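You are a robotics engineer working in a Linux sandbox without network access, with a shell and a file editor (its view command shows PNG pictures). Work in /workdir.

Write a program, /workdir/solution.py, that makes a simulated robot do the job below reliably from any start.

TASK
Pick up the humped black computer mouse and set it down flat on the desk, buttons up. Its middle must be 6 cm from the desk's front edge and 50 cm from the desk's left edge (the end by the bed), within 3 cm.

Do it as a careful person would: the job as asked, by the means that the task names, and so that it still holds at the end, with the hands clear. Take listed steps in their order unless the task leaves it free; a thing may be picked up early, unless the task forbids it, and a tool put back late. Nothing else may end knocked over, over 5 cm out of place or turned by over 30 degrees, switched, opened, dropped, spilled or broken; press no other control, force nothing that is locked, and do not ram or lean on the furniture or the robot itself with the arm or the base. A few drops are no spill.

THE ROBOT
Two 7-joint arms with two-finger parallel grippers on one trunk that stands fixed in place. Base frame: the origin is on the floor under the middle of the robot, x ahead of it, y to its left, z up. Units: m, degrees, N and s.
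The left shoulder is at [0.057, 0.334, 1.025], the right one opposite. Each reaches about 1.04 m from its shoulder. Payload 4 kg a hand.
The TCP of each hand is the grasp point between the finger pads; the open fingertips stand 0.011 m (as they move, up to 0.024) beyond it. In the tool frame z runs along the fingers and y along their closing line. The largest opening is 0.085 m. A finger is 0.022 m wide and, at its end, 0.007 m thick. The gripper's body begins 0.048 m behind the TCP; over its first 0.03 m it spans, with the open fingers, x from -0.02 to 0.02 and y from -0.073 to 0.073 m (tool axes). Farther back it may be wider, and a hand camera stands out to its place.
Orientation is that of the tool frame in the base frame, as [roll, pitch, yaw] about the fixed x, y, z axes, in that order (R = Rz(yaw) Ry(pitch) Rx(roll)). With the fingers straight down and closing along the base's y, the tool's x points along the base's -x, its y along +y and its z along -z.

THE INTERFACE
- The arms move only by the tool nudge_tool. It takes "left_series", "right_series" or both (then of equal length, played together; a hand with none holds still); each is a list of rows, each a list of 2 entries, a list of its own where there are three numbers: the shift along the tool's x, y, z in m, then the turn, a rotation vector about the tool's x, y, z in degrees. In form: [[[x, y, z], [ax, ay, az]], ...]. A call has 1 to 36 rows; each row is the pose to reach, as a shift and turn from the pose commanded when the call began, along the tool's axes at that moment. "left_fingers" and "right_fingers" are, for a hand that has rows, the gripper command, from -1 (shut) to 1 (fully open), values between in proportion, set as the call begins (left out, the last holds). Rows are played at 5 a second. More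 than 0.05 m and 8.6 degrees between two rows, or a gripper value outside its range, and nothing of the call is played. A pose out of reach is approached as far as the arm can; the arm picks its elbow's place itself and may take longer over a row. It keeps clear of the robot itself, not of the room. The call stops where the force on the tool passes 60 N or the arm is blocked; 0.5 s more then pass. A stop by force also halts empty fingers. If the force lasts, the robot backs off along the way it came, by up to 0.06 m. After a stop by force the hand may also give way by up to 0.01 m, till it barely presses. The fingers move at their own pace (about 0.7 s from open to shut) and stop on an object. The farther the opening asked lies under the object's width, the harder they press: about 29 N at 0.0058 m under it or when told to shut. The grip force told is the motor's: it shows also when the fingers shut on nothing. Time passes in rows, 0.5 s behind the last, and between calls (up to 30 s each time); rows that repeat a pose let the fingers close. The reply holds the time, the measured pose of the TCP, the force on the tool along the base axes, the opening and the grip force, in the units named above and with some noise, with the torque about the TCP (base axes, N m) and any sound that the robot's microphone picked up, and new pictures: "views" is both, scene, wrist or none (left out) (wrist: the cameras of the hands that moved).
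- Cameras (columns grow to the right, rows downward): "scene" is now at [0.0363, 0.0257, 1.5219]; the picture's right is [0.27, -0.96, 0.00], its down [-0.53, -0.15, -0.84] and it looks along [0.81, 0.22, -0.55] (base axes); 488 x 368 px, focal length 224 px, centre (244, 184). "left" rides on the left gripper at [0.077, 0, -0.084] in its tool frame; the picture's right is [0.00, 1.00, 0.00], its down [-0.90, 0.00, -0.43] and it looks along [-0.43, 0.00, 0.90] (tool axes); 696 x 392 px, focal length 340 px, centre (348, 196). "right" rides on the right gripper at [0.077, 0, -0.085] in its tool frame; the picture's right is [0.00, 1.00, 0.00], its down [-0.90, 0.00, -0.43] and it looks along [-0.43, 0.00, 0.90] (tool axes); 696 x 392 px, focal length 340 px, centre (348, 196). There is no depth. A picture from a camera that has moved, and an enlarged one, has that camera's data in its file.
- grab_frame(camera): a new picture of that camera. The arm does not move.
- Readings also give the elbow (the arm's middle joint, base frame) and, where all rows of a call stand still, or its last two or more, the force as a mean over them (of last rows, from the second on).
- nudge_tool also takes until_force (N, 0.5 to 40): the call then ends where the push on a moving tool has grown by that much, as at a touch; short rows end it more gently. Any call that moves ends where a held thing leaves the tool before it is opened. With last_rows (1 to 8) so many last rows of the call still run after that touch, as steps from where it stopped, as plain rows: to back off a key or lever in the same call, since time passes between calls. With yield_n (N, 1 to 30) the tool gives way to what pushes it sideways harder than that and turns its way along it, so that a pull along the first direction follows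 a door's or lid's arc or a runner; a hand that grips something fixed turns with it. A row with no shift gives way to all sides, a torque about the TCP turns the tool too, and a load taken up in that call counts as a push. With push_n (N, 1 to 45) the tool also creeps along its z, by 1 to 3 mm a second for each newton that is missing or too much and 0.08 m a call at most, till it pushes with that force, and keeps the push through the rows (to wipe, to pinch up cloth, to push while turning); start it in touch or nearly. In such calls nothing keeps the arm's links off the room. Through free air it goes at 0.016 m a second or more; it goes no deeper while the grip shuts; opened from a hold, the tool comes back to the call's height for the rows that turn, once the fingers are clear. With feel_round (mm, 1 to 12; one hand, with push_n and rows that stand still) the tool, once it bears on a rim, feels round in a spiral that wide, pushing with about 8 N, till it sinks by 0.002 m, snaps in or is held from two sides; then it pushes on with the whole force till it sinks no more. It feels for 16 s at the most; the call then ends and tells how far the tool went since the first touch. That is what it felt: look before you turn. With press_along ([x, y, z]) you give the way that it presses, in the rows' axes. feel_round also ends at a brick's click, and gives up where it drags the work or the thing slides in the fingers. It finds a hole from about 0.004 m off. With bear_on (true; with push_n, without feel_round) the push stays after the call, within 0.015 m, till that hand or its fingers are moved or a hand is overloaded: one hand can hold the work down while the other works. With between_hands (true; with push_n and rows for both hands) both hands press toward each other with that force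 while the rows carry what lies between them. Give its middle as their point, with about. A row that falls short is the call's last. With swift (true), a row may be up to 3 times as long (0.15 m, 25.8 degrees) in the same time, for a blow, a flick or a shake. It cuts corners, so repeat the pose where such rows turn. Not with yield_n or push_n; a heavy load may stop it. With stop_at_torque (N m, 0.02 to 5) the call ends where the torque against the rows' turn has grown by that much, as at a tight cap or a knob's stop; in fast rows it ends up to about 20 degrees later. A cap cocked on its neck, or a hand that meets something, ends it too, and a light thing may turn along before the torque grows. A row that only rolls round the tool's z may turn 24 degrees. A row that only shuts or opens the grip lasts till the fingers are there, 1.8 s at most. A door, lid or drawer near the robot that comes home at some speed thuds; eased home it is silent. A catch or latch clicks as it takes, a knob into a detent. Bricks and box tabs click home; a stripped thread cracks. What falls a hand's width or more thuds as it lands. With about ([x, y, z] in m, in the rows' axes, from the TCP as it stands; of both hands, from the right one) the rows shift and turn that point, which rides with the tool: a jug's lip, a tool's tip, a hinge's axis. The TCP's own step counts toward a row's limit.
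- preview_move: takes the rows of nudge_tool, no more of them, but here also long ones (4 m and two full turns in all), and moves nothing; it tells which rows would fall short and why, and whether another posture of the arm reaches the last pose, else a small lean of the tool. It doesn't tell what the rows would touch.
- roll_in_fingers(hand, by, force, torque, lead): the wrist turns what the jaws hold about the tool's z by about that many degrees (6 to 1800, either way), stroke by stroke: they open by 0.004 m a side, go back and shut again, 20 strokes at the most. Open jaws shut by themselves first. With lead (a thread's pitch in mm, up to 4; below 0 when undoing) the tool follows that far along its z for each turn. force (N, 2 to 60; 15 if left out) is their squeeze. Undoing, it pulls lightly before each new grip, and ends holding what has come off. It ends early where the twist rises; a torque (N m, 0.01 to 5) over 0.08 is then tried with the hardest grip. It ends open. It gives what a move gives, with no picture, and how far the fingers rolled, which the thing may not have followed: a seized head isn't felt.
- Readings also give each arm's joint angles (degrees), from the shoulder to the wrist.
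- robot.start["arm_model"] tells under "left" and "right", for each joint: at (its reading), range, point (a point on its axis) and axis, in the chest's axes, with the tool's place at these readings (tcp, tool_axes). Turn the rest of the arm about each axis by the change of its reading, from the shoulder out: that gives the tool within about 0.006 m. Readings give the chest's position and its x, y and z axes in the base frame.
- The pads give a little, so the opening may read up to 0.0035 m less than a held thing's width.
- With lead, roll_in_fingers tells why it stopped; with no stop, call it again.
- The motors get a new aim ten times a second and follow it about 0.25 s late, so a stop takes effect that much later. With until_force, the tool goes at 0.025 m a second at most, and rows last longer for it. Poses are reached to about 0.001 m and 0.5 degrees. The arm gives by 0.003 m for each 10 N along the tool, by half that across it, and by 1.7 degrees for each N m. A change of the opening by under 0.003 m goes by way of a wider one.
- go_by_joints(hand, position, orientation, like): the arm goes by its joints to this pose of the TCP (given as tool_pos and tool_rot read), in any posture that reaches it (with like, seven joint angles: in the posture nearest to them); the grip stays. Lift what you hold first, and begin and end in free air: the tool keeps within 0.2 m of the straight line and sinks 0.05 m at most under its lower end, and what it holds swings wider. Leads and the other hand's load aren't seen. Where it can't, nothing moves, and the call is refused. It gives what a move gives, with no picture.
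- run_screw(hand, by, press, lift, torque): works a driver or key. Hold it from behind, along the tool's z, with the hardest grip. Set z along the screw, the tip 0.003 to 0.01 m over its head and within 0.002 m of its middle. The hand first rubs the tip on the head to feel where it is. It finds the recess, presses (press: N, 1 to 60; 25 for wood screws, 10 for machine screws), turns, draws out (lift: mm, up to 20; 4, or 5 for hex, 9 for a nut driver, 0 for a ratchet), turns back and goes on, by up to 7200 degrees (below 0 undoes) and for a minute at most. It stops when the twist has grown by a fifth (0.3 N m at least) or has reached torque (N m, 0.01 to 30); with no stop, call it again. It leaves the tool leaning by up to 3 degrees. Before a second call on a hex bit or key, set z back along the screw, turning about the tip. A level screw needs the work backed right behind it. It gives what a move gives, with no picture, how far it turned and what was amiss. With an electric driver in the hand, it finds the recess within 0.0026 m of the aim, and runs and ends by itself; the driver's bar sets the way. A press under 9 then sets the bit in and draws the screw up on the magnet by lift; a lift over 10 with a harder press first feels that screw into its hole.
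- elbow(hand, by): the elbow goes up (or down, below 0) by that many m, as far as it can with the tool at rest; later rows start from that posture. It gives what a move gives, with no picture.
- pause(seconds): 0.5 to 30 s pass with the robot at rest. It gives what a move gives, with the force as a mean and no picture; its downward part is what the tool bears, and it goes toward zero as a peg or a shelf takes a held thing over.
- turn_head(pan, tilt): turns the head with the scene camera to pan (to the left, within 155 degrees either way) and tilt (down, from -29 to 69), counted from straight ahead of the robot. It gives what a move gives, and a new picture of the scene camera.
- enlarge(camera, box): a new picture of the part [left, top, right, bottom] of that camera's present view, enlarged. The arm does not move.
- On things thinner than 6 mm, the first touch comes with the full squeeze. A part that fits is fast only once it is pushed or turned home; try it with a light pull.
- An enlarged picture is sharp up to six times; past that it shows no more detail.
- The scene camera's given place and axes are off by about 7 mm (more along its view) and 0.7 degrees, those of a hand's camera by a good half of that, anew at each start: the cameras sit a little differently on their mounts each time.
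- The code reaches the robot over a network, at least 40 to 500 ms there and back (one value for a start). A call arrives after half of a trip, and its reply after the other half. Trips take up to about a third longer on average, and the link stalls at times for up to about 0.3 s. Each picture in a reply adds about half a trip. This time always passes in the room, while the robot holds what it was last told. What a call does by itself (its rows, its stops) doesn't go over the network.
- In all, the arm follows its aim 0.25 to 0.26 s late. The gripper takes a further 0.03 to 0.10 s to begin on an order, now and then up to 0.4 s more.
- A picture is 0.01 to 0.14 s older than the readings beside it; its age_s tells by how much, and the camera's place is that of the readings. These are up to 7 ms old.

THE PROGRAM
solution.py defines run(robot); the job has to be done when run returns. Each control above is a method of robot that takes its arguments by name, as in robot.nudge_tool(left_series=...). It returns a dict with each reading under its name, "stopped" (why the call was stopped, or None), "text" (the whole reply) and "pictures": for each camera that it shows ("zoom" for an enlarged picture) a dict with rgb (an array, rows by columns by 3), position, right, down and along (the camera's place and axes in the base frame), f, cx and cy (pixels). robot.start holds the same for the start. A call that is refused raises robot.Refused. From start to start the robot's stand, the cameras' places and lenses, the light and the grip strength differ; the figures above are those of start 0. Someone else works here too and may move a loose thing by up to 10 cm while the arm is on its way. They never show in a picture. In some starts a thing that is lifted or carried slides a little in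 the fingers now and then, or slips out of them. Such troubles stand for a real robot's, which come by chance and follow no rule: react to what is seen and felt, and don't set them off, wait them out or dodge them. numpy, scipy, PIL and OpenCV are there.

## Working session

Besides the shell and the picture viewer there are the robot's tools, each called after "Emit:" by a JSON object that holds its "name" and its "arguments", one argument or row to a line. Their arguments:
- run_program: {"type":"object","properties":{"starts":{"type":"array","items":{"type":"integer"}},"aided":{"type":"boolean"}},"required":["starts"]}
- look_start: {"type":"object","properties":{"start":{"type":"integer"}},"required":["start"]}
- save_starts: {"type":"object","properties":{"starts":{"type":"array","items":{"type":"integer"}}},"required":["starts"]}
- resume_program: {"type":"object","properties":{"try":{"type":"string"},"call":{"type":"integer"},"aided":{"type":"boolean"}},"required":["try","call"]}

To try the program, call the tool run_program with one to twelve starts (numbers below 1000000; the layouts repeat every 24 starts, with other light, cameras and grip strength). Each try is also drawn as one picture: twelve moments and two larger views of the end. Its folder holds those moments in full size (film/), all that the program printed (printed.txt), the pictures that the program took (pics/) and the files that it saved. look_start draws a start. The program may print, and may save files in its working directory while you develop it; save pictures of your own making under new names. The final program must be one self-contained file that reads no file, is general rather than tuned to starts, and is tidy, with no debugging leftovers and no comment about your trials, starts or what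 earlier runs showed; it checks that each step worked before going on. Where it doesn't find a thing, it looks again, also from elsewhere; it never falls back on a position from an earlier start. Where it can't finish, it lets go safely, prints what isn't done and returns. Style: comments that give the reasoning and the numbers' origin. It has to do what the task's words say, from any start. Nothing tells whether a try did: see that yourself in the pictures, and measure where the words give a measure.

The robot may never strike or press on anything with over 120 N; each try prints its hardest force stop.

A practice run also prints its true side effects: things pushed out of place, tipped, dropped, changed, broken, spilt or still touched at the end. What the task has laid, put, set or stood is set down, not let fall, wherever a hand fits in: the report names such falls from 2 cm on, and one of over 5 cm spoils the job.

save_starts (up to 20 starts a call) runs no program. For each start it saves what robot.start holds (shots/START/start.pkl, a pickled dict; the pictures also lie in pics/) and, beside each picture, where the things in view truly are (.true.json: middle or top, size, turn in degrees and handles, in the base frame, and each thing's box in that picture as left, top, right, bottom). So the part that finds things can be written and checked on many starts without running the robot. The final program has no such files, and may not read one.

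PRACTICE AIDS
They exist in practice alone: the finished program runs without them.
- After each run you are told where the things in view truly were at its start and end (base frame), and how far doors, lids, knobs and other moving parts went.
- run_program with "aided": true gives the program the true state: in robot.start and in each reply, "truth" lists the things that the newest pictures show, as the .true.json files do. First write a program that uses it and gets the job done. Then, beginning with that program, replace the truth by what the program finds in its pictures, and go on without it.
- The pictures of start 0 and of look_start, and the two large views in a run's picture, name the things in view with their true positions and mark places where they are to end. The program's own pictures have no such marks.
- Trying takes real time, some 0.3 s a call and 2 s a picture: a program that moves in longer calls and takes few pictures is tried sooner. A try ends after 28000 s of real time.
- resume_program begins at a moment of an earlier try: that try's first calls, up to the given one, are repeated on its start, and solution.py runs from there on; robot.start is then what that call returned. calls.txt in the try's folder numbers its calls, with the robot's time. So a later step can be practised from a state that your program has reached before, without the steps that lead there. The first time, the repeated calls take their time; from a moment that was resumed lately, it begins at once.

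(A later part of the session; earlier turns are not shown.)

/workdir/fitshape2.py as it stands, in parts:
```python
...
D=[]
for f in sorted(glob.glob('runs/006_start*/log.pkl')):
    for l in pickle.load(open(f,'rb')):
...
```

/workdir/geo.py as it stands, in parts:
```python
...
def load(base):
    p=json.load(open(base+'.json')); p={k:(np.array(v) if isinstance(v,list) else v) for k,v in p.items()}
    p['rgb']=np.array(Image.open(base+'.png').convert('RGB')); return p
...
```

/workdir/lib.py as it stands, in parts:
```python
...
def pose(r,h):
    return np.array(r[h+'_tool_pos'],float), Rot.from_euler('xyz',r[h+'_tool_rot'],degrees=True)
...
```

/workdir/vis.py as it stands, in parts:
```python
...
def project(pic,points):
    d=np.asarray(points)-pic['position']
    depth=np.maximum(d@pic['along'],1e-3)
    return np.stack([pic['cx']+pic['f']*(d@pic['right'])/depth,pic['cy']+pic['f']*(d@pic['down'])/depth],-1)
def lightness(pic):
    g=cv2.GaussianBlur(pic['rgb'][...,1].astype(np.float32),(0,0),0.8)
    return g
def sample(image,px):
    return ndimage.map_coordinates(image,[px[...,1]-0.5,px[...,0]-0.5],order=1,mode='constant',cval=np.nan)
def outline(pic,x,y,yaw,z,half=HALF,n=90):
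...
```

```bash
cd /workdir; cat > fitshape3.py <<'E'
from vis import *
import pickle,glob,sys
from scipy.spatial.transform import Rotation as Rot
def finger_shift(ls):
    sh=np.arange(-0.012,0.0121,0.0002); tot=np.zeros(len(sh))
    for l in ls:
        pic=l['pic'];g=np.log(lightness(pic)+25);R=Rot.from_euler('xyz',l['rot'],degrees=True)
        for side in(-1,1):
            z=np.linspace(-0.02,0.008,20)
            def at(off):
                P=np.stack(np.broadcast_arrays(0.011,side*(l['w']/2+off)-sh[:,None],z[None,:]),-1)
                return sample(g,project(pic,l['pos']+P@R.as_matrix().T))
            tot+=np.nanmean(at(0.0007)-at(-0.0007),1)
    return sh[np.argmax(tot)],tot.max()/len(ls)/2
def edges2(pic,g,px,nor,scale,reach,mode):
    s=np.arange(-reach-0.004,reach+0.004,0.0003)
    prof=sample(g,px[:,None]+nor[:,None]*(s*scale)[None,:,None])
    L={'log':np.log(prof+25),'sqrt':np.sqrt(np.maximum(prof,0))/5,'lin':prof/80}[mode[0]]
    k=mode[1]
    step=L[:,2*k:]-L[:,:-2*k]; s2=s[k:-k]
    step=np.nan_to_num(step,nan=-1); step[:,np.abs(s2)>reach]=-1
    i=np.argmax(step,1); st=step[np.arange(len(px)),i]
    return px+nor*(s2[i]*scale)[:,None],st
D=[]
for f in sorted(glob.glob('runs/006_start*/log.pkl')):
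    L=pickle.load(open(f,'rb'))
    sh=[finger_shift([l]) for l in L[:5]]; print(f,[(round(a*1000,1),round(b,2)) for a,b in np.array(sh).tolist()])
    sh=finger_shift(L[:2])[0]
    for l in L:
        if l['tag'] in('lookA','lookB','hover','near','away','up') and l['mouse']:
            c=l['mouse']['centre'];pic=dict(l['pic']);pic['position']=pic['position']+sh*pic['right']
            D.append(dict(f=f,tag=l['tag'],pic=pic,c=c,yaw=l['mouse']['yaw']+90,g=lightness(pic),sc=pic['f']/((np.array(c)-pic['position'])@pic['along'])))
for mode in (('log',4),('sqrt',4),('lin',4),('lin',2)):
  print(mode)
  for d in D: d['q']=np.array([d['c'][0],d['c'][1],np.radians(d['yaw'])])
  S=np.array([0.0545,0.0315,0.0225,0.014])
  for it,reach in enumerate((0.009,0.006,0.004,0.004)):
    for d in D:
        px,nor=outline(d['pic'],*d['q'],0.76+S[3],S[:3]); e,st=edges2(d['pic'],d['g'],px,nor,d['sc'],reach,mode); ok=st>0.2
        d.update(e=e,nor=nor,ok=ok)
    def res(d,q,S): return np.sum((outline(d['pic'],*q,0.76+S[3],S[:3])[0]-d['e'])*d['nor'],1)[d['ok']]/d['sc']*1000
    for k in range(2):
        for d in D: d['q']=least_squares(lambda q:res(d,q,S),d['q'],loss='cauchy',f_scale=1.5,x_scale=[.001,.001,.02]).x
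        if it>0: S=least_squares(lambda S:np.concatenate([res(d,d['q'],S) for d in D]),S,loss='cauchy',f_scale=1.0,x_scale=0.001).x
  print(S)
  for tag in ('lookB','hover','near','up','away'):
    E=np.array([[(d['q'][0]-d['c'][0])*1000,(d['q'][1]-d['c'][1])*1000,np.degrees(d['q'][2])-d['yaw'],np.mean(np.abs(res(d,d['q'],S))<1.5)*d['ok'].mean()] for d in D if d['tag']==tag])
    print('  ',tag,'mean',E.mean(0).round(2),'sd',E.std(0).round(2),'max',np.abs(E).max(0).round(2),'min q',E[:,3].min().round(2))
E
python3 fitshape3.py
```

```text
runs/006_start1/log.pkl [(-5.0, 0.68), (-5.0, 0.53), (-5.4, 0.37), (-6.8, 0.32), (-6.8, 0.33)]
runs/006_start10/log.pkl [(-6.4, 0.64), (-6.2, 0.5), (-6.4, 0.37), (9.2, 0.46), (9.2, 0.4)]
runs/006_start11/log.pkl [(3.2, 0.54), (3.4, 0.48), (1.6, 0.29), (1.4, 0.28), (1.6, 0.29)]
runs/006_start12/log.pkl [(0.4, 0.69), (0.2, 0.67), (0.0, 0.45), (0.0, 0.55), (0.2, 0.54)]
runs/006_start13/log.pkl [(0.2, 0.56), (0.2, 0.46), (0.2, 0.52), (0.0, 0.64), (0.4, 0.63)]
runs/006_start3/log.pkl [(0.0, 0.65), (0.2, 0.56), (-1.2, 0.34), (-1.8, 0.34), (-1.6, 0.35)]
runs/006_start4/log.pkl [(3.2, 0.69), (3.2, 0.62), (3.6, 0.69), (3.4, 0.75), (3.4, 0.77)]
runs/006_start5/log.pkl [(-4.4, 0.68), (-4.4, 0.63), (-4.6, 0.39), (-6.2, 0.3), (-6.4, 0.31)]
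runs/006_start6/log.pkl [(4.2, 0.93), (3.6, 0.67), (2.6, 0.59), (3.2, 0.6), (2.6, 0.61)]
runs/006_start7/log.pkl [(0.2, 0.39), (-0.4, 0.44), (-3.2, 0.33), (-3.0, 0.35), (-3.4, 0.36)]
runs/006_start8/log.pkl [(-1.2, 0.67), (-1.2, 0.58), (-3.0, 0.38), (-2.8, 0.33), (-3.0, 0.33)]
runs/006_start9/log.pkl [(-1.6, 0.49), (-1.6, 0.54), (-1.8, 0.34), (-3.6, 0.31), (-3.4, 0.33)]
('log', 4)
[0.05408437 0.03091476 0.02310769 0.01338531]
   lookB mean [-1.58  1.19  0.16  0.96] sd [2.8  1.86 0.75 0.11] max [8.38 4.53 2.39 1.  ] min q 0.58
   hover mean [-0.07  0.6   0.33  0.8 ] sd [2.42 1.3  1.45 0.12] max [5.5  2.44 4.87 0.93] min q 0.51
   near mean [0.6  0.73 0.35 0.66] sd [2.22 1.7  2.33 0.1 ] max [4.94 3.01 5.14 0.8 ] min q 0.48
   up mean [ 0.32  1.27 -0.91  0.52] sd [2.31 2.17 2.45 0.07] max [4.52 4.68 5.92 0.63] min q 0.37
   away mean [-0.4   0.96 -0.06  0.83] sd [2.45 1.44 1.46 0.15] max [5.13 3.04 3.27 0.96] min q 0.58
('sqrt', 4)
[0.05416133 0.03108385 0.02316365 0.01327377]
   lookB mean [-1.42  1.1   0.24  0.96] sd [2.8  1.9  0.88 0.11] max [8.2  4.58 2.95 1.  ] min q 0.59
   hover mean [-0.    0.47  0.65  0.83] sd [2.4  1.25 1.47 0.1 ] max [5.39 2.34 5.2  0.94] min q 0.62
   near mean [0.56 0.5  0.67 0.67] sd [2.28 1.47 1.9  0.1 ] max [4.99 2.61 5.   0.82] min q 0.47
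   up mean [ 0.24  0.73 -0.05  0.53] sd [2.38 2.15 2.27 0.06] max [4.52 4.64 5.72 0.62] min q 0.41
   away mean [-0.55  0.72  0.57  0.86] sd [2.5  1.22 1.51 0.15] max [5.11 2.83 4.91 0.99] min q 0.59
('lin', 4)
[0.05477765 0.03137546 0.02373783 0.01323032]
   lookB mean [-1.23  1.1   0.26  0.95] sd [2.85 1.89 0.84 0.1 ] max [8.14 4.53 2.84 1.  ] min q 0.63
   hover mean [-0.11  0.62  0.31  0.79] sd [2.53 1.35 1.54 0.07] max [5.72 2.56 5.08 0.87] min q 0.62
   near mean [0.26 0.79 0.04 0.68] sd [2.28 2.05 1.68 0.08] max [4.46 5.84 3.9  0.78] min q 0.54
   up mean [-0.08  0.53  0.82  0.57] sd [2.4  1.9  2.92 0.07] max [4.9  3.06 6.14 0.67] min q 0.43
   away mean [-0.92  1.19  0.48  0.91] sd [2.19 2.18 1.03 0.13] max [4.94 7.33 3.54 1.  ] min q 0.57
('lin', 2)
[0.05483097 0.03147794 0.02322817 0.01333912]
   lookB mean [-1.24  1.06  0.21  0.9 ] sd [2.79 1.88 0.71 0.12] max [8.06 4.51 2.35 0.99] min q 0.54
   hover mean [ 0.    0.8  -0.21  0.77] sd [2.61 1.97 1.65 0.08] max [5.82 6.44 5.63 0.84] min q 0.59
   near mean [ 0.54  1.   -0.52  0.67] sd [2.24 2.07 1.64 0.07] max [4.43 6.12 4.43 0.77] min q 0.58
   up mean [ 0.17  1.12 -1.01  0.57] sd [2.44 2.11 2.43 0.07] max [4.63 5.77 5.   0.69] min q 0.46
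   away mean [-0.89  1.17  0.66  0.88] sd [2.19 2.24 1.09 0.14] max [4.9  7.32 4.08 1.  ] min q 0.56
```

```bash
cd /workdir; cat > final.py <<'E'
"""Pick up the black mouse and set it down at its place on the desk.

The left hand does the job, since the desk's left end is on its side. Its camera measures the
desk's front and left edges and finds the mouse. The fingers take the mouse by its flanks, where
there is no button, carry it low over the desk and lower it until it bears. A last picture checks
the result. Lengths are in m and angles in radians, unless a name or a comment says otherwise.
"""
from collections import namedtuple

import cv2
import numpy as np
from scipy import ndimage
from scipy.optimize import least_squares
from scipy.spatial.transform import Rotation

UP = np.array([0.0, 0.0, 1.0])

# The task's measures. It allows 0.03; most of that is kept for the errors of measuring.
FROM_FRONT, FROM_LEFT = 0.06, 0.50
CLOSE_ENOUGH = 0.012

# The mouse is 0.114 x 0.066 x 0.036. Its dark outline is that of an ellipsoid with these half
# axes and its middle this high over the desk; the glossy rim mirrors the desk, so it looks smaller.
MOUSE_WIDTH = 0.066
MOUSE_HALF_AXES = np.array([0.0542, 0.0311, 0.0232])
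MOUSE_WAIST = 0.0133

# The robot, from its description and arm model.
OPENING = 0.085
FINGER_HALF_WIDTH = 0.011
FINGERTIP = 0.011                       # beyond the TCP, when open
SHOULDER = np.array([0.057, 0.334, 1.025])
WRIST_TO_TCP = 0.31
WRIST_REACH = 0.715                     # upper arm and forearm make 0.735; the elbow stays bent

# Straight down the hand doesn't reach the desk, so it leans forward, camera on top. At this lean
# the camera stays in front of the monitor, and the palm still clears the mouse's buttons.
LEAN = np.radians(50)
# TCP places to look at the desk from. They lie about where the hands start, in free air, and
# differ both ahead and sideways, so that each edge is seen from two directions.
SURVEY_LEAN = np.radians(45)
SURVEY_PLACES = [(0.52, 0.32, 1.02), (0.61, 0.14, 1.02), (0.52, 0.22, 1.12),
                 (0.61, 0.40, 1.08), (0.48, 0.05, 1.10)]
RIGHT_HAND_ASIDE = (0.42, -0.42, 1.05)  # out of the way of the left forearm

# A lift this high clears the small things on the desk. Should the mouse slip out, it falls less
# than 0.05, and the fingertips pass over its hump.
LIFT = 0.04
# The full squeeze comes 0.0058 under a thing's width. Asking for no less than this keeps the
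# fingers from closing over the hump and flicking the mouse away if it slips.
GRIP_OPENING = MOUSE_WIDTH - 0.012
ATTEMPTS = 8

Mouse = namedtuple("Mouse", "middle yaw match")


class CannotFinish(Exception):
    """The job can't be completed; the text says what isn't done."""


# ---------------------------------------------------------------- geometry

def heading(yaw):
    """The level unit vector at this yaw."""
    return np.array([np.cos(yaw), np.sin(yaw), 0.0])


def fold(yaw):
    """The same axis, as a yaw within a quarter turn of straight ahead."""
    return (yaw + np.pi / 2) % np.pi - np.pi / 2


def leaning(lean, yaw):
    """Tool orientation: fingers leaning toward yaw, closing line level, camera on top."""
    z = np.sin(lean) * heading(yaw) - np.cos(lean) * UP
    x = np.cos(lean) * heading(yaw) + np.sin(lean) * UP
    return Rotation.from_matrix(np.c_[x, np.cross(z, x), z])


def reachable_yaw(tcp, lean, wanted):
    """The yaw nearest to the wanted one with which the arm reaches tcp, or None."""
    for turn in sorted(np.radians(np.arange(-60, 61, 2)), key=abs):
        wrist = tcp - WRIST_TO_TCP * leaning(lean, wanted + turn).apply(UP)
        if np.linalg.norm(wrist - SHOULDER) <= WRIST_REACH:
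            return wanted + turn
    return None


class Desk(namedtuple("Desk", "corner yaw")):
    """The front left corner of the desk's top, and the direction from its front to its back."""

    def point(self, from_front, from_left):
        return (self.corner + from_front * heading(self.yaw)
                + from_left * heading(self.yaw - np.pi / 2))

    def measures(self, point):
        """A point's distances from the front edge and from the left edge."""
        offset = point - self.corner
        return offset @ heading(self.yaw), offset @ heading(self.yaw - np.pi / 2)


# ---------------------------------------------------------------- pictures

class View:
    """A picture of the hand camera, with the camera's place and the tool's pose."""

    def __init__(self, reply, mount_error=0.0):
        picture = reply["pictures"]["left"]
        self.axes = np.array([picture["right"], picture["down"], picture["along"]], float)
        self.eye = np.array(picture["position"], float) + mount_error * self.axes[0]
        self.f, self.centre = picture["f"], np.array([picture["cx"], picture["cy"]])
        self.tcp, self.tool = tool_pose(reply, "left")
        # Green tells the pale desk best from both the black mouse and the red-brown room.
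        self.green = cv2.GaussianBlur(picture["rgb"][..., 1].astype(np.float32), (0, 0), 0.8)

    def pixels(self, points):
        local = (points - self.eye) @ self.axes.T
        return self.centre + self.f * local[..., :2] / np.maximum(local[..., 2:], 1e-3)

    def at_pixels(self, pixels):
        """The brightness at these pixels; NaN outside the picture."""
        return ndimage.map_coordinates(self.green, [pixels[..., 1] - 0.5, pixels[..., 0] - 0.5],
                                       order=1, cval=np.nan)

    def at_points(self, points):
        return self.at_pixels(self.pixels(points))

    def level_grid(self, height, ahead, aside, cell=0.002):
        """Points of a level plane around the camera: rows run ahead, columns to the left."""
        x, y = np.meshgrid(self.eye[0] + np.arange(*ahead, cell),
                           self.eye[1] + np.arange(-aside, aside, cell), indexing="ij")
        return np.stack([x, y, np.full_like(x, height)], axis=-1)


def tool_pose(reply, hand):
    return (np.array(reply[hand + "_tool_pos"], float),
            Rotation.from_euler("xyz", reply[hand + "_tool_rot"], degrees=True))


def camera_mount_error(views):
    """How far to the picture's right the camera really sits, judged by the open fingers.

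    The mount is off by some 0.004, and the fingers pass the mouse with only 0.009 to spare. On
    each finger a pale narrow side meets the dark pad along an edge whose place is known.
    """
    shifts = np.arange(-0.009, 0.0091, 0.0002)
    along = np.linspace(-0.02, 0.008, 20)
    contrast = np.zeros(len(shifts))
    for view in views:
        for side in (-1, 1):
            for outward in (-1, 1):
                y = side * (OPENING / 2 + outward * 0.0007) - shifts[:, None]
                local = np.stack(np.broadcast_arrays(FINGER_HALF_WIDTH, y, along), axis=-1)
                seen = view.at_points(view.tcp + local @ view.tool.as_matrix().T)
                contrast += outward * np.log(seen + 25).mean(axis=1)
    return shifts[np.argmax(contrast)]


# ---------------------------------------------------------------- finding the desk

def desk_edges(view):
    """The desk's yaw and the slopes of the sight lines to its front and left edges, or None.

    The picture is laid flat on a plane at a guessed height. A wrong guess only scales that top
    view, so its directions and the slopes (level run per drop from the camera) are true.
    """
    drop = 0.37
    grid = view.level_grid(view.eye[2] - drop, ahead=(0.0, 0.45), aside=0.5)
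    pixels = view.pixels(grid)
    fingertips = view.tcp + view.tool.apply([FINGER_HALF_WIDTH, 0, FINGERTIP])
    top = view.at_pixels(pixels)
    valid = np.isfinite(top) & (pixels[..., 1] < view.pixels(fingertips)[1] - 12)

    # The desk is the largest pale patch; the opening takes off cords and specks.
    level, _ = cv2.threshold(top[valid].astype(np.uint8), 0, 255, cv2.THRESH_OTSU)
    labels, count = ndimage.label(ndimage.binary_opening(valid & (top > level), np.ones((4, 4))))
    if count == 0:
        return None
    sizes = np.bincount(labels.ravel())[1:]
    patch = np.isin(labels, 1 + np.flatnonzero(sizes > 0.1 * sizes.max()))
    rim = patch & ~ndimage.binary_erosion(patch) & ndimage.binary_erosion(valid, iterations=2)
    offsets = grid - view.eye

    # Front edge: the straight line that most of the patch's nearest points lie on.
    nearest = offsets[rim & (np.cumsum(patch, axis=0) == 1)]
    if len(nearest) < 100:
        return None

    def on_line(yaw):
        runs = nearest @ heading(yaw)
        return np.abs(runs - np.median(runs)) < 0.003

    line = nearest[on_line(max(np.radians(np.arange(-30, 30, 0.25)), key=lambda a: on_line(a).sum()))]
    if len(line) < 100:                 # 0.2 of edge
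        return None
    yaw = -np.arctan(np.polyfit(line[:, 1], line[:, 0], 1)[0])
    front = np.median(line @ heading(yaw))

    # Left edge: where the patch ends, past the rounded corner and before the things further back.
    behind = offsets @ heading(yaw) - front
    leftmost = np.cumsum(patch[:, ::-1], axis=1)[:, ::-1] == 1
    ends = offsets[rim & leftmost & (behind > 0.02) & (behind < 0.08)] @ heading(yaw + np.pi / 2)
    if len(ends) < 20 or np.percentile(np.abs(ends - np.median(ends)), 75) > 0.003:
        return None
    return yaw, front / drop, np.median(ends) / drop


def locate_desk(first, second):
    """The desk from two (camera place, desk_edges) pairs, or None if they don't fit together."""
    eyes = np.array([first[0], second[0]])
    yaws, front_slopes, left_slopes = np.array([first[1], second[1]]).T
    yaw = yaws.mean()

    def crossing(direction, slopes):
        """Where the two sight lines meet: the run along direction, and the height."""
        return np.linalg.solve(np.c_[np.ones(2), slopes], eyes @ direction + slopes * eyes[:, 2])

    if np.ptp(yaws) > np.radians(3) or min(np.ptp(front_slopes), np.ptp(left_slopes)) < 0.1:
        return None
    # Of the front the camera sees the board's lower edge, of the left end its upper edge.
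    front, underside = crossing(heading(yaw), front_slopes)
    left, height = crossing(heading(yaw + np.pi / 2), left_slopes)
    if not -0.02 < height - underside < 0.06:
        return None
    return Desk(front * heading(yaw) + left * heading(yaw + np.pi / 2) + height * UP, yaw)


# ---------------------------------------------------------------- finding the mouse

def mouse_outline(view, middle, yaw, size):
    """Pixels along the outline that the mouse would show, and their outward normals."""
    axes = np.c_[heading(yaw), heading(yaw + np.pi / 2), UP] * MOUSE_HALF_AXES * size
    # In these axes the mouse is a unit ball, and the outline is a circle on it.
    eye = np.linalg.solve(axes, view.eye - middle)
    distance = np.linalg.norm(eye)
    toward = eye / distance
    u = np.cross(toward, [0, 1, 0])
    u /= np.linalg.norm(u)
    angles = np.linspace(0, 2 * np.pi, 90, endpoint=False)[:, None]
    circle = toward / distance + np.sqrt(1 - distance ** -2) * (
        np.cos(angles) * u + np.sin(angles) * np.cross(toward, u))
    pixels = view.pixels(middle + circle @ axes.T)
    tangents = np.roll(pixels, -1, axis=0) - np.roll(pixels, 1, axis=0)
    normals = tangents[:, ::-1] * [1, -1] / np.linalg.norm(tangents, axis=1, keepdims=True)
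    return pixels, normals * np.sign(np.sum(normals * (pixels - pixels.mean(axis=0))))


def fit_mouse(view, middle, yaw):
    """Draw the outline onto the dark-to-pale edges near a guess. match is the share that fits."""
    scale = view.f / ((middle - view.eye) @ view.axes[2])     # pixels per m

    def outline(state):
        return mouse_outline(view, np.r_[state[:2], middle[2]], state[2], state[3])

    def misses(state):
        return np.sum((outline(state)[0] - edges) * normals, axis=1)[clear] / scale

    def residuals(state):
        # The size may give by some per cent, as the camera's height is a few mm off.
        return np.r_[misses(state), 0.02 * (state[3] - 1)]

    state = np.array([middle[0], middle[1], yaw, 1.0])
    for reach in (0.010, 0.006, 0.004, 0.003):
        pixels, normals = outline(state)
        steps = np.arange(-reach, reach, 0.0003) * scale
        inner, outer = (np.sqrt(view.at_pixels(
            pixels[:, None] + normals[:, None] * (steps + gap * scale)[:, None]))
            for gap in (-0.0012, 0.0012))
        rise = np.nan_to_num(outer - inner)
        edges = pixels + normals * steps[rise.argmax(axis=1), None]
        clear = rise.max(axis=1) > 1.0  # above the grain of the picture and of the desk
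        if clear.sum() < 20:
            return Mouse(middle, yaw, 0.0)
        state = least_squares(residuals, state, loss="soft_l1", f_scale=0.001,
                              x_scale=[0.001, 0.001, 0.02, 0.02],
                              bounds=([-np.inf] * 3 + [0.9], [np.inf] * 3 + [1.1])).x
    in_picture = np.isfinite(view.at_pixels(pixels)).sum()
    match = np.sum(np.abs(misses(state)) < 0.0015) / max(in_picture, 60)
    return Mouse(np.r_[state[:2], middle[2]], fold(state[2]), match)


def find_mouse(view, desk):
    """Search all of the desk that the picture shows. None if nothing has the mouse's outline."""
    cell = 0.002
    grid = view.level_grid(desk.corner[2] + MOUSE_WAIST, ahead=(-0.1, 0.45), aside=0.4, cell=cell)
    top = np.sqrt(view.at_points(grid)).astype(np.float32)
    slopes = np.nan_to_num(np.gradient(cv2.GaussianBlur(top, (0, 0), 1.2)))
    slopes /= np.hypot(*slopes) + 0.3   # the direction counts, so that shade matters little

    # Vote for ellipses on whose rim the brightness rises outward.
    offsets = np.mgrid[-36:37, -36:37] * cell
    yaws = np.radians(np.arange(-90, 90, 15))
    votes = []
    for yaw in yaws:
        along = np.tensordot(heading(yaw)[:2], offsets, 1)
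        across = np.tensordot(heading(yaw + np.pi / 2)[:2], offsets, 1)
        inside = np.hypot(along / MOUSE_HALF_AXES[0], across / MOUSE_HALF_AXES[1]) < 1.04
        outward = np.gradient(cv2.GaussianBlur(-1.0 * inside, (0, 0), 1.0))
        votes.append(sum(cv2.filter2D(s, -1, o) for s, o in zip(slopes, outward)))
    best, best_yaw = np.max(votes, axis=0), yaws[np.argmax(votes, axis=0)]
    peaks = (best == ndimage.maximum_filter(best, 15)) & (np.minimum(*desk.measures(grid)) > 0)

    # Tyres and the monitor's foot are black too, but their outlines don't fit.
    ranked = np.argsort(-best[peaks])[:4]
    fits = [fit_mouse(view, middle, yaw)
            for middle, yaw in zip(grid[peaks][ranked], best_yaw[peaks][ranked])]
    return max((fit for fit in fits if fit.match >= GOOD_MATCH), key=lambda fit: fit.match,
               default=None)

GOOD_MATCH=0.0
E
cat > testvis.py <<'E'
import pickle,glob,sys,time,numpy as np
import final as F
def rep(l): return {'pictures':{'left':l['pic']},'left_tool_pos':l['pos'],'left_tool_rot':l['rot']}
orig=F.fit_mouse; ALL=[]
def spy(*a):
    r=orig(*a); ALL.append(r); return r
F.fit_mouse=spy
rows={}
for f in sorted(glob.glob('runs/006_start*/log.pkl')):
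    L=pickle.load(open(f,'rb')); D=L[0]['desk']; corner=np.array([D[0]-0.12,D[1]+0.6,0.76]); desk=F.Desk(corner,0.0)
    me=F.camera_mount_error([F.View(rep(l)) for l in L[:2]])
    s=''
    for l in L[:2]:
        v=F.View(rep(l),me); e=F.desk_edges(v)
        s+=' None' if e is None else ' yaw %.2f front %.1f left %.1f |'%(np.degrees(e[0]),1000*(v.eye[0]+e[1]*(v.eye[2]-0.76)-corner[0]),1000*(v.eye[1]+e[2]*(v.eye[2]-0.76)-corner[1]))
    print(f,'%.1f'%(me*1000),s)
    for l in L:
        if l['tag'] in('lookA','lookB','hover','near','away','up'):
            v=F.View(rep(l),me); ALL.clear(); t=time.process_time(); m=F.find_mouse(v,desk); t=time.process_time()-t
            c=np.array(l['mouse']['centre']); oth=max([a.match for a in ALL if np.linalg.norm((a.middle-c)[:2])>0.02]+[0])
            rows.setdefault(l['tag'],[]).append([*((m.middle-c)[:2]*1000),np.degrees(m.yaw)-l['mouse']['yaw']-90,m.match,oth,t])
np.set_printoptions(suppress=True)
for k,E in rows.items():
    E=np.array(E); print(k,'mean',E.mean(0).round(2),'sd',E.std(0)[:3].round(2),'max',np.abs(E).max(0).round(2),'minq',E[:,3].min().round(2))
E
python3 testvis.py
```

```text
runs/006_start1/log.pkl -5.0  yaw -1.10 front 4.5 left -2.3 | yaw -0.79 front 5.3 left -2.2 |
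runs/006_start10/log.pkl -6.4  yaw -0.58 front 7.4 left -5.9 | yaw -0.24 front 7.3 left -9.6 |
runs/006_start11/log.pkl 3.2  yaw -0.99 front -0.4 left 1.0 | yaw -0.83 front -0.7 left 2.6 |
runs/006_start12/log.pkl 0.0  yaw -0.49 front 2.5 left -8.4 | yaw -0.36 front 3.4 left -11.7 |
runs/006_start13/log.pkl 0.2  yaw -0.31 front -2.2 left -7.3 | yaw -0.33 front -2.1 left -11.1 |
runs/006_start3/log.pkl 0.0  yaw -1.31 front 4.1 left -1.9 | yaw -0.88 front 4.8 left -3.2 |
runs/006_start4/log.pkl 3.2  yaw -0.34 front 1.8 left -6.7 | yaw 0.22 front 2.3 left -13.9 |
runs/006_start5/log.pkl -4.4  yaw -0.63 front 5.5 left 2.9 | yaw -0.50 front 5.4 left 8.2 |
runs/006_start6/log.pkl 4.0  yaw -0.21 front 3.1 left -8.3 | yaw -0.39 front 4.4 left -12.1 |
runs/006_start7/log.pkl 0.4  yaw -0.74 front 4.9 left -8.5 | yaw -0.52 front 5.6 left -12.2 |
runs/006_start8/log.pkl -1.2  yaw -0.97 front 4.2 left -0.5 | yaw -0.87 front 4.0 left 0.1 |
runs/006_start9/log.pkl -1.6  yaw 0.08 front 2.5 left -6.9 | yaw 0.15 front 3.7 left -8.2 |
lookA mean [-0.59  2.25  1.1   0.98  0.43  0.42] sd [2.94 2.46 0.54] max [6.95 7.72 1.91 1.   0.52 0.59] minq 0.94
lookB mean [-1.17  1.03 -0.07  1.    0.42  0.44] sd [3.   1.79 0.37] max [8.2  3.76 0.69 1.   0.51 0.59] minq 0.98
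hover mean [-0.4   0.71 -0.03  0.93  0.48  0.42] sd [2.15 1.62 0.42] max [5.42 4.41 0.93 0.96 0.59 0.56] minq 0.88
near mean [1.07 0.72 0.16 0.94 0.47 0.41] sd [2.29 1.74 0.77] max [5.1  4.25 2.48 0.99 0.58 0.45] minq 0.82
up mean [ 2.34  0.85 -0.19  0.9   0.48  0.45] sd [2.23 1.97 0.88] max [5.74 4.52 2.13 0.94 0.54 0.57] minq 0.83
away mean [-0.57  1.04  0.18  0.98  0.4   0.39] sd [2.12 1.76 0.59] max [5.18 5.15 1.14 1.   0.49 0.45] minq 0.9
```

```bash
cd /workdir; cat > prof.py <<'E'
import pickle,glob,numpy as np,final as F,cv2
from PIL import Image
def rep(l): return {'pictures':{'left':l['pic']},'left_tool_pos':l['pos'],'left_tool_rot':l['rot']}
np.set_printoptions(linewidth=200)
ims=[]
for s in (1,4,5,7,10):
    L=pickle.load(open(f'runs/006_start{s}/log.pkl','rb')); D=L[0]['desk']; c=np.array([D[0]-0.12,D[1]+0.6,0.76])
    for l in L[:2]:
        v=F.View(rep(l),0); o=np.arange(-0.024,0.0201,0.002)
        P=c+np.stack(np.broadcast_arrays(o[:,None],-np.linspace(0.03,0.4,80)[None],0),-1); a=np.nanmedian(v.at_points(P),1)
        P=c+np.stack(np.broadcast_arrays(np.linspace(0.02,0.07,30)[None],-o[:,None],0),-1); b=np.nanmedian(v.at_points(P),1)
        if s in (1,4,5): print(s,'F',a.astype(int)); print(s,'L',b.astype(int))
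        u=v.pixels(c).astype(int); im=np.pad(l['pic']['rgb'],((100,100),(100,100),(0,0)))[u[1]:u[1]+130,u[0]+70:u[0]+190]; ims.append(cv2.resize(im,None,fx=3,fy=3,interpolation=cv2.INTER_CUBIC))
Image.fromarray(np.vstack([np.hstack(ims[0::2]),np.hstack(ims[1::2])])).save('pics/a.png')
E
python3 prof.py
```

```text
1 F [ 33  34  34  34  35  35  34  35  53  85 105 107 110 126 155 176 203 226 238 243 244 244 245]
1 L [ 49  45  42  39  38  41  42  42  42  35  30  28  26  25  43  71  93 159 217 231 232 232 235]
1 F [ 17  17  17  17  17  16  15  16  20  47  67  73  72  75  94 117 150 168 182 191 194 195 196]
1 L [ 46  45  45  46  46  46  45  45  45  46  46  46  45  45  49  70 123 169 182 182 182 185 187]
4 F [ 33  32  32  31  31  31  29  31  53  97 111 113 120 152 200 228 245 252 253 254 253 253 254]
4 L [ 49  45  44  45  46  45  42  32  29  28  28  27  58  79 113 201 236 233 235 242 245 244 242]
4 F [ 14  14  14  13  13  12  14  31  67  73  73  76  92 136 157 173 176 176 180 183 183 182 182]
4 L [ 40  40  41  41  41  41  41  41  40  41  40  38  38  37  37  49  88 149 159 155 162 167 168]
5 F [ 34  34  34  35  36  36  36  44  89 113 114 113 113 117 134 173 208 235 250 254 254 254 254]
5 L [ 46  45  46  46  46  45  45  45  45  46  46  57  84 101 183 246 254 254 254 254 254 254 254]
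5 F [ 15  16  17  18  19  20  20  29  65  86  86  86  86  90 101 134 169 191 209 223 225 227 228]
5 L [ 48  49  48  44  40  38  38  36  36  54  89 162 204 209 211 212 215 215 215 215 215 216 217]
```

View /workdir/pics/a.png

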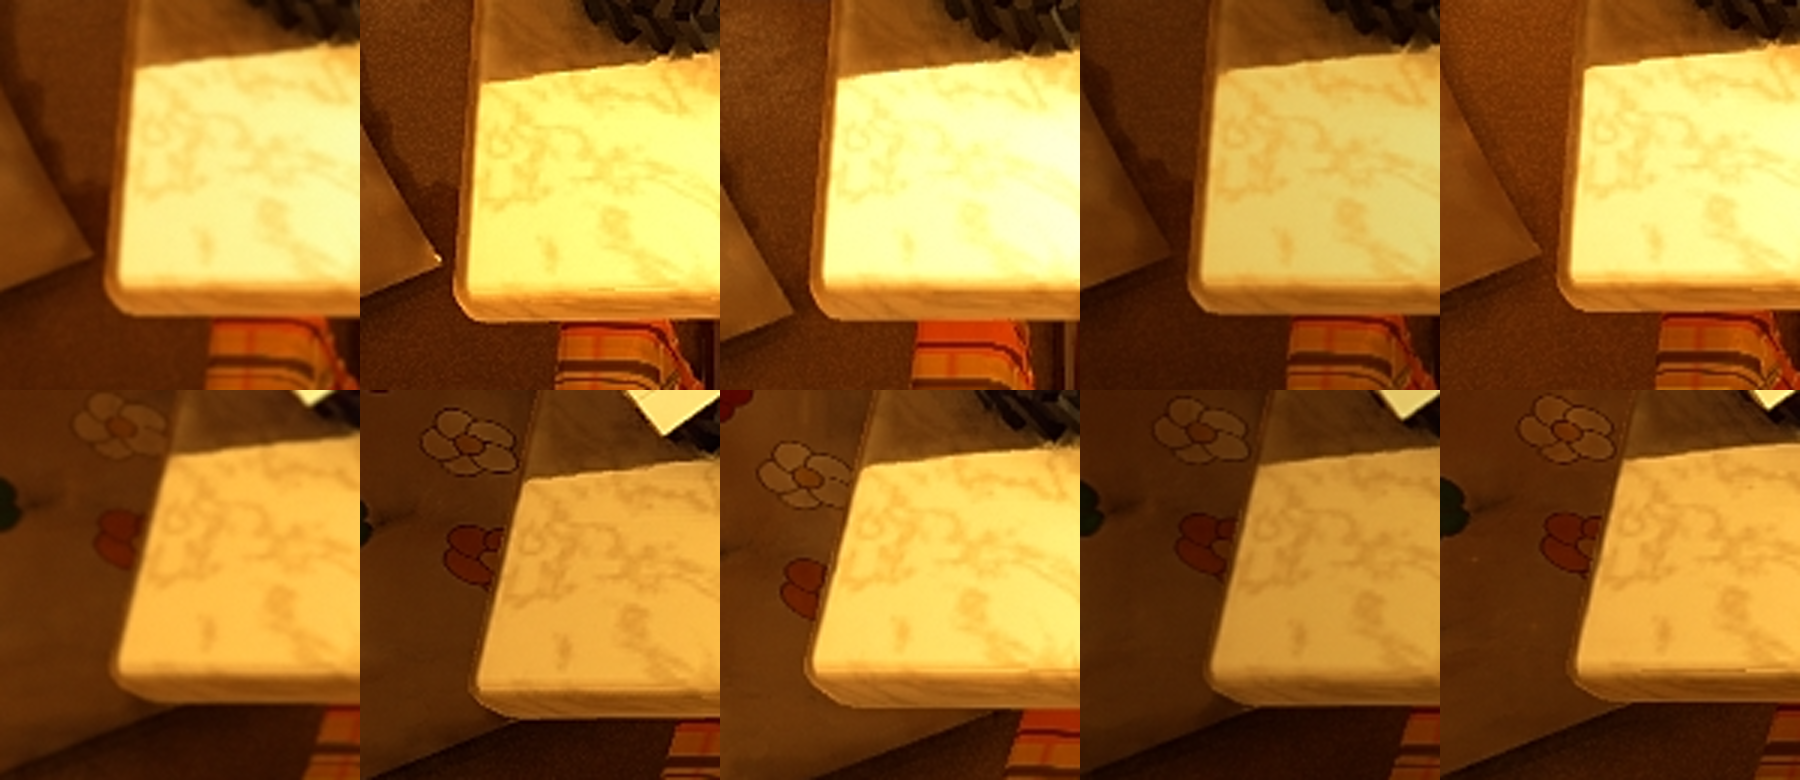

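```bash
cd /workdir; python3 - <<'E'
s=open('final.py').read()
a=s.index('# ---------------------------------------------------------------- finding the desk')
head=s[:a]
head=head.replace('''# TCP places to look at the desk from. They lie about where the hands start, in free air, and
# differ both ahead and sideways, so that each edge is seen from two directions.
SURVEY_LEAN = np.radians(45)
SURVEY_PLACES = [(0.52, 0.32, 1.02), (0.61, 0.14, 1.02), (0.52, 0.22, 1.12),
                 (0.61, 0.40, 1.08), (0.48, 0.05, 1.10)]
''','''# TCP places to look at the desk from, in the free air just ahead of the robot. They differ
# sideways, which gives the desk's height. Two do as a rule; the others see more of the room.
SURVEY_LEAN = np.radians(45)
SURVEY_PLACES = [(0.60, 0.35, 1.02), (0.60, 0.12, 1.02), (0.54, 0.26, 1.14),
                 (0.54, 0.48, 1.14), (0.50, 0.02, 1.14)]
''')
head=head.replace('''MOUSE_WAIST = 0.0133
''','''MOUSE_WAIST = 0.0133
GOOD_MATCH = 0.7                        # share of the outline; other black things stay under 0.6
EDGE_ROUNDING = 0.005                   # the desk's pale top ends this far inside its edges
''')
body='''# ---------------------------------------------------------------- finding the desk

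def onto_edge(view, points, outward):
    """Move points that are near the desk's edge to where its pale top begins to fall off."""
    steps = np.arange(-0.02, 0.02, 0.0005)
    profiles = view.at_points(points[:, None] + steps[:, None] * outward)
    whole = np.isfinite(profiles).all(axis=1)
    points, profiles = points[whole], profiles[whole]
    # The board's side is about half as bright as its top, so the level lies above the half.
    levels = 0.65 * profiles[:, :16].mean(axis=1) + 0.35 * profiles.min(axis=1)
    return points + steps[np.argmax(profiles < levels[:, None], axis=1), None] * outward


def straight_part(points):
    """The points on the line across the robot's front that holds most of them, and its yaw."""
    def on_line(yaw):
        runs = points @ heading(yaw)
        return np.abs(runs - np.median(runs)) <= 0.003

    line = points[max(map(on_line, np.radians(np.arange(-30, 30, 0.25))), key=np.sum)]
    return line, -np.arctan(np.polyfit(line[:, 1], line[:, 0], 1)[0])


def sight_desk(view):
    """Where the desk's front and left edges lie as seen from the camera, or None.

    The picture is laid flat on a plane at a guessed height. A wrong guess only scales that top
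    view, so its directions are true, and so are the slopes (level run per drop from the camera).
    """
    drop = 0.37
    grid = view.level_grid(view.eye[2] - drop, ahead=(0.0, 0.45), aside=0.5)
    top = view.at_points(grid)
    fingertips = view.pixels(view.tcp + view.tool.apply([FINGER_HALF_WIDTH, 0, FINGERTIP]))
    valid = np.isfinite(top) & (view.pixels(grid)[..., 1] < fingertips[1] - 12)

    # The desk is what is pale and large; the opening takes off cords and specks.
    level, _ = cv2.threshold(top[valid].astype(np.uint8), 0, 255, cv2.THRESH_OTSU)
    labels, count = ndimage.label(ndimage.binary_opening(valid & (top > level), np.ones((4, 4))))
    if count == 0:
        return None
    sizes = np.bincount(labels.ravel())[1:]
    pale = np.isin(labels, 1 + np.flatnonzero(sizes > 0.1 * sizes.max()))
    in_full_view = ndimage.binary_erosion(valid, iterations=3)

    # Front edge: the line that most of the nearest pale points lie on, 0.2 of it at least.
    nearest = grid[pale & in_full_view & (np.cumsum(pale, axis=0) == 1)]
    nearest = onto_edge(view, nearest, -heading(0))
    if len(nearest) < 100:
        return None
    line, yaw = straight_part(nearest)
    if len(line) < 100:
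        return None
    back, left = heading(yaw), heading(yaw + np.pi / 2)
    front = np.median(line @ back)

    # Left edge: the leftmost pale points, past the round corner and before the things behind.
    strip = np.abs(grid @ back - front - 0.045) < 0.03
    ends = grid[pale & in_full_view & strip & (np.cumsum(pale[:, ::-1], axis=1)[:, ::-1] == 1)]
    ends = onto_edge(view, ends, left) @ left
    if len(ends) < 20 or np.percentile(np.abs(ends - np.median(ends)), 75) > 0.003:
        return None
    return Sighting(view.eye, yaw, (front - view.eye @ back) / drop,
                    (np.median(ends) - view.eye @ left) / drop)


def locate_desk(first, second):
    """The desk from two sightings, or None if they are too alike or don't fit together."""
    eyes, yaws, front_slopes, left_slopes = map(np.array, zip(first, second))
    if np.ptp(yaws) > np.radians(3) or np.ptp(left_slopes) < 0.25:
        return None
    back, left = heading(yaws.mean()), heading(yaws.mean() + np.pi / 2)
    # The two sight lines to the left edge cross at the height of the desk's top.
    end, height = np.linalg.solve(np.c_[np.ones(2), left_slopes],
                                  eyes @ left + left_slopes * eyes[:, 2])
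    drops = eyes[:, 2] - height
    fronts = eyes @ back + front_slopes * drops
    if np.ptp(fronts) > 0.015 or not (0.2 < drops.min() and drops.max() < 0.7):
        return None
    return Desk((fronts.mean() - EDGE_ROUNDING) * back + (end + EDGE_ROUNDING) * left + height * UP,
                yaws.mean())


# ---------------------------------------------------------------- finding the mouse

def mouse_outline(view, middle, yaw):
    """Pixels along the outline that the mouse would show, and their outward normals."""
    axes = np.c_[heading(yaw), heading(yaw + np.pi / 2), UP] * MOUSE_HALF_AXES
    # In these axes the mouse is a unit ball, and the outline is a circle on it.
    eye = np.linalg.solve(axes, view.eye - middle)
    distance = np.linalg.norm(eye)
    toward = eye / distance
    u = np.cross(toward, [0, 1, 0])
    u /= np.linalg.norm(u)
    angles = np.linspace(0, 2 * np.pi, 90, endpoint=False)[:, None]
    circle = toward / distance + np.sqrt(1 - distance ** -2) * (
        np.cos(angles) * u + np.sin(angles) * np.cross(toward, u))
    pixels = view.pixels(middle + circle @ axes.T)
    tangents = np.roll(pixels, -1, axis=0) - np.roll(pixels, 1, axis=0)
    normals = tangents[:, ::-1] * [1, -1] / np.linalg.norm(tangents, axis=1, keepdims=True)
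    return pixels, normals * np.sign(np.sum(normals * (pixels - pixels.mean(axis=0))))


def fit_mouse(view, middle, yaw):
    """Draw the outline onto the dark-to-pale edges near a guess; its size tells the height.

    Returns None unless most of the outline that is in the picture lies on such edges.
    """
    depth = (middle - view.eye) @ view.axes[2]
    if depth < 0.07:                    # no room for it in front of the lens
        return None
    scale = view.f / depth              # pixels per m
    guess = state = np.r_[middle, yaw]
    leeway = np.array([0.03, 0.03, 0.025, 1.0])

    def misses(state):
        pixels = mouse_outline(view, state[:3], state[3])[0]
        return np.sum((pixels - edges) * normals, axis=1)[clear] / scale

    def residuals(state):
        # From afar the size tells little, so the guessed height has some weight too.
        return np.r_[misses(state), 0.15 * (state[2] - guess[2])]

    for reach in (0.010, 0.006, 0.004, 0.003):
        pixels, normals = mouse_outline(view, state[:3], state[3])
        steps = np.arange(-reach, reach, 0.0003) * scale
        inner, outer = (np.sqrt(view.at_pixels(
            pixels[:, None] + normals[:, None] * (steps + gap * scale)[:, None]))
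            for gap in (-0.0012, 0.0012))
        rise = np.nan_to_num(outer - inner)
        edges = pixels + normals * steps[rise.argmax(axis=1), None]
        clear = rise.max(axis=1) > 1.0  # above the picture's grain and the desk's veins
        if clear.sum() < 20:
            return None
        state = least_squares(residuals, state, loss="soft_l1", f_scale=0.001, x_scale=leeway,
                              bounds=(guess - leeway, guess + leeway)).x
    in_picture = np.isfinite(view.at_pixels(pixels)).sum()
    match = np.sum(np.abs(misses(state)) < 0.0015) / max(in_picture, 55)
    return Mouse(state[:3], fold(state[3]), match) if match >= GOOD_MATCH else None


def find_mouse(view, desk):
    """Search all of the desk that the picture shows. None if nothing has the mouse's outline."""
    cell = 0.002
    grid = view.level_grid(desk.corner[2] + MOUSE_WAIST, ahead=(-0.1, 0.45), aside=0.4, cell=cell)
    top = np.sqrt(view.at_points(grid)).astype(np.float32)
    slopes = np.nan_to_num(np.gradient(cv2.GaussianBlur(top, (0, 0), 1.2)))
    slopes /= np.hypot(*slopes) + 0.3   # the direction counts, so that shade matters little

    # Vote for ellipses on whose rim the brightness rises outward.
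    offsets = np.mgrid[-36:37, -36:37] * cell
    yaws = np.radians(np.arange(-90, 90, 15))
    votes = []
    for yaw in yaws:
        along = np.tensordot(heading(yaw)[:2], offsets, 1)
        across = np.tensordot(heading(yaw + np.pi / 2)[:2], offsets, 1)
        outside = np.hypot(along / MOUSE_HALF_AXES[0], across / MOUSE_HALF_AXES[1]) > 1.04
        outward = np.gradient(cv2.GaussianBlur(outside.astype(float), (0, 0), 1.0))
        votes.append(sum(cv2.filter2D(s, -1, o) for s, o in zip(slopes, outward)))
    best, best_yaw = np.max(votes, axis=0), yaws[np.argmax(votes, axis=0)]
    peaks = (best == ndimage.maximum_filter(best, 15)) & (np.minimum(*desk.measures(grid)) > 0)

    # Tyres and the monitor's foot are black too and get votes, but their outlines don't fit.
    ranked = np.argsort(-best[peaks])[:4]
    fits = [fit_mouse(view, middle, yaw)
            for middle, yaw in zip(grid[peaks][ranked], best_yaw[peaks][ranked])]
    return max(filter(None, fits), key=lambda fit: fit.match, default=None)
'''
head=head.replace('''Mouse = namedtuple("Mouse", "middle yaw match")
''','''Mouse = namedtuple("Mouse", "middle yaw match")
Sighting = namedtuple("Sighting", "eye yaw front_slope left_slope")
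''')
open('final.py','w').write(head+body)
E
cat > testvis.py <<'E'
import pickle,glob,sys,time,numpy as np
import final as F
def rep(l): return {'pictures':{'left':l['pic']},'left_tool_pos':l['pos'],'left_tool_rot':l['rot']}
F.GOOD_MATCH=0
orig=F.fit_mouse; ALL=[]
def spy(*a):
    r=orig(*a)
    if r: ALL.append(r)
    return r
F.fit_mouse=spy
rows={}
for f in sorted(glob.glob('runs/006_start*/log.pkl')):
    L=pickle.load(open(f,'rb')); D=L[0]['desk']; corner=np.array([D[0]-0.12,D[1]+0.6,0.76])
    me=F.camera_mount_error([F.View(rep(l)) for l in L[:2]])
    S=[F.sight_desk(F.View(rep(l),me)) for l in L[:2]]; desk=F.locate_desk(*S)
    print(f,'%.1f'%(me*1000),'yaw %.2f'%np.degrees(desk.yaw),'corner',((desk.corner-corner)*1000).round(1),'goal',((desk.point(.06,.5)-corner-[.06,-.5,0])*1000).round(1))
    for l in L:
        if l['tag'] in('lookA','lookB','hover','near','away','up','touch'):
            v=F.View(rep(l),me); ALL.clear(); t=time.process_time(); m=F.find_mouse(v,desk); t=time.process_time()-t
            c=np.array(l['mouse']['centre']); c[2]=0.76+F.MOUSE_WAIST; oth=max([a.match for a in ALL if np.linalg.norm((a.middle-c)[:2])>0.02]+[0])
            rows.setdefault(l['tag'],[]).append([*((m.middle-c)*1000),np.degrees(m.yaw)-l['mouse']['yaw']-90,m.match,oth,t])
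np.set_printoptions(suppress=True,linewidth=200)
for k,E in rows.items():
    E=np.array(E); print(k,'mean',E.mean(0).round(2),'sd',E.std(0)[:4].round(2),'max',np.abs(E).max(0).round(2),'minq',E[:,4].min().round(2))
E
python3 testvis.py
```

```text
runs/006_start1/log.pkl -5.0 yaw -0.67 corner [ 0.9 -0.   3.1] goal [-5.  -0.7  3.1]
runs/006_start10/log.pkl -6.4 yaw -0.22 corner [ 3.8 -1.5 -3. ] goal [ 1.9 -1.7 -3. ]
runs/006_start11/log.pkl 3.2 yaw -0.68 corner [-6.9  0.4  7.7] goal [-12.8  -0.3   7.7]
runs/006_start12/log.pkl 0.0 yaw -0.33 corner [ 2.  -2.2 -4.7] goal [-0.9 -2.5 -4.7]
runs/006_start13/log.pkl 0.2 yaw -0.06 corner [-4.9 -1.4 -6.7] goal [-5.4 -1.5 -6.7]
runs/006_start3/log.pkl 0.0 yaw -0.72 corner [ 1.2 -2.2  2.5] goal [-5.1 -2.9  2.5]
runs/006_start4/log.pkl 3.2 yaw 0.31 corner [-1.2 -1.2 -8.3] goal [ 1.5 -0.9 -8.3]
runs/006_start5/log.pkl -4.4 yaw -0.50 corner [-3.1  3.4 11.4] goal [-7.5  2.9 11.4]
runs/006_start6/log.pkl 4.0 yaw -0.20 corner [ 1.7 -2.5 -3.7] goal [-0.1 -2.7 -3.7]
runs/006_start7/log.pkl 0.4 yaw -0.39 corner [ 3.2 -4.  -5.4] goal [-0.2 -4.4 -5.4]
runs/006_start8/log.pkl -1.2 yaw -0.71 corner [-0.4 -0.3  4.5] goal [-6.5 -1.   4.5]
runs/006_start9/log.pkl -1.6 yaw 0.29 corner [-2.  -0.2 -1.4] goal [ 0.5  0.2 -1.4]
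lookA mean [-0.73  2.44  0.04  1.08  0.98  0.42  0.39] sd [3.24 2.2  5.16 0.55] max [ 6.17  7.41 12.93  1.9   1.    0.49  0.51] minq 0.96
lookB mean [-2.69  1.29  2.41 -0.07  1.    0.39  0.42] sd [3.15 2.13 5.26 0.38] max [ 8.54  5.53 15.87  0.66  1.    0.44  0.54] minq 0.98
hover mean [-0.86  0.68  1.31 -0.03  0.92  0.47  0.37] sd [2.52 1.66 5.28 0.44] max [ 5.1   4.54 13.58  1.01  0.96  0.63  0.51] minq 0.88
near mean [ 1.41  0.73 -2.07  0.15  0.93  0.5   0.37] sd [2.67 1.76 5.65 0.76] max [ 5.44  4.46 10.9   2.45  0.99  0.62  0.52] minq 0.79
touch mean [ 2.41  0.84 -3.8  -0.08  0.92  0.57  0.37] sd [2.69 1.83 6.   0.83] max [ 6.66  4.3  14.99  2.35  0.98  0.65  0.51] minq 0.7
up mean [ 2.74  0.86 -4.77 -0.26  0.91  0.53  0.37] sd [2.56 1.97 5.76 0.95] max [ 6.16  4.5  15.08  1.94  0.94  0.64  0.55] minq 0.87
away mean [-1.28  1.06  2.13  0.19  0.98  0.41  0.35] sd [2.44 1.79 5.23 0.61] max [ 5.42  5.29 14.18  1.12  1.    0.46  0.48] minq 0.91
```

```bash
cd /workdir; cat > cal3.py <<'E'
import pickle,glob,numpy as np,final as F,cv2
from PIL import Image
def rep(l): return {'pictures':{'left':l['pic']},'left_tool_pos':l['pos'],'left_tool_rot':l['rot']}
ims=[]
for s in (13,4,5,10):
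    L=pickle.load(open(f'runs/006_start{s}/log.pkl','rb')); l=L[0]; v=F.View(rep(l),0); row=[]
    for side in(-1,1):
        c=v.pixels(v.tcp+v.tool.apply([0.005,side*0.046,-0.008])).astype(int); x0,y0=c[0]-80,232
        im=cv2.resize(l['pic']['rgb'][y0:y0+160,x0:x0+160],None,fx=3,fy=3,interpolation=cv2.INTER_CUBIC)
        for x in(-0.011,0.011):
          for y in(0.0425,0.0495):
            for z in(0.011,-0.0265):
                p=v.pixels(v.tcp+v.tool.apply([x,side*y,z])); cv2.circle(im,tuple(((p-[x0,y0])*3).astype(int)),2,(0,255,255),-1)
        row.append(im)
    ims.append(np.hstack(row))
Image.fromarray(np.vstack([np.hstack(ims[:2]),np.hstack(ims[2:])])).save('pics/a.png')
E
python3 cal3.py
```

```text
(no output)
```

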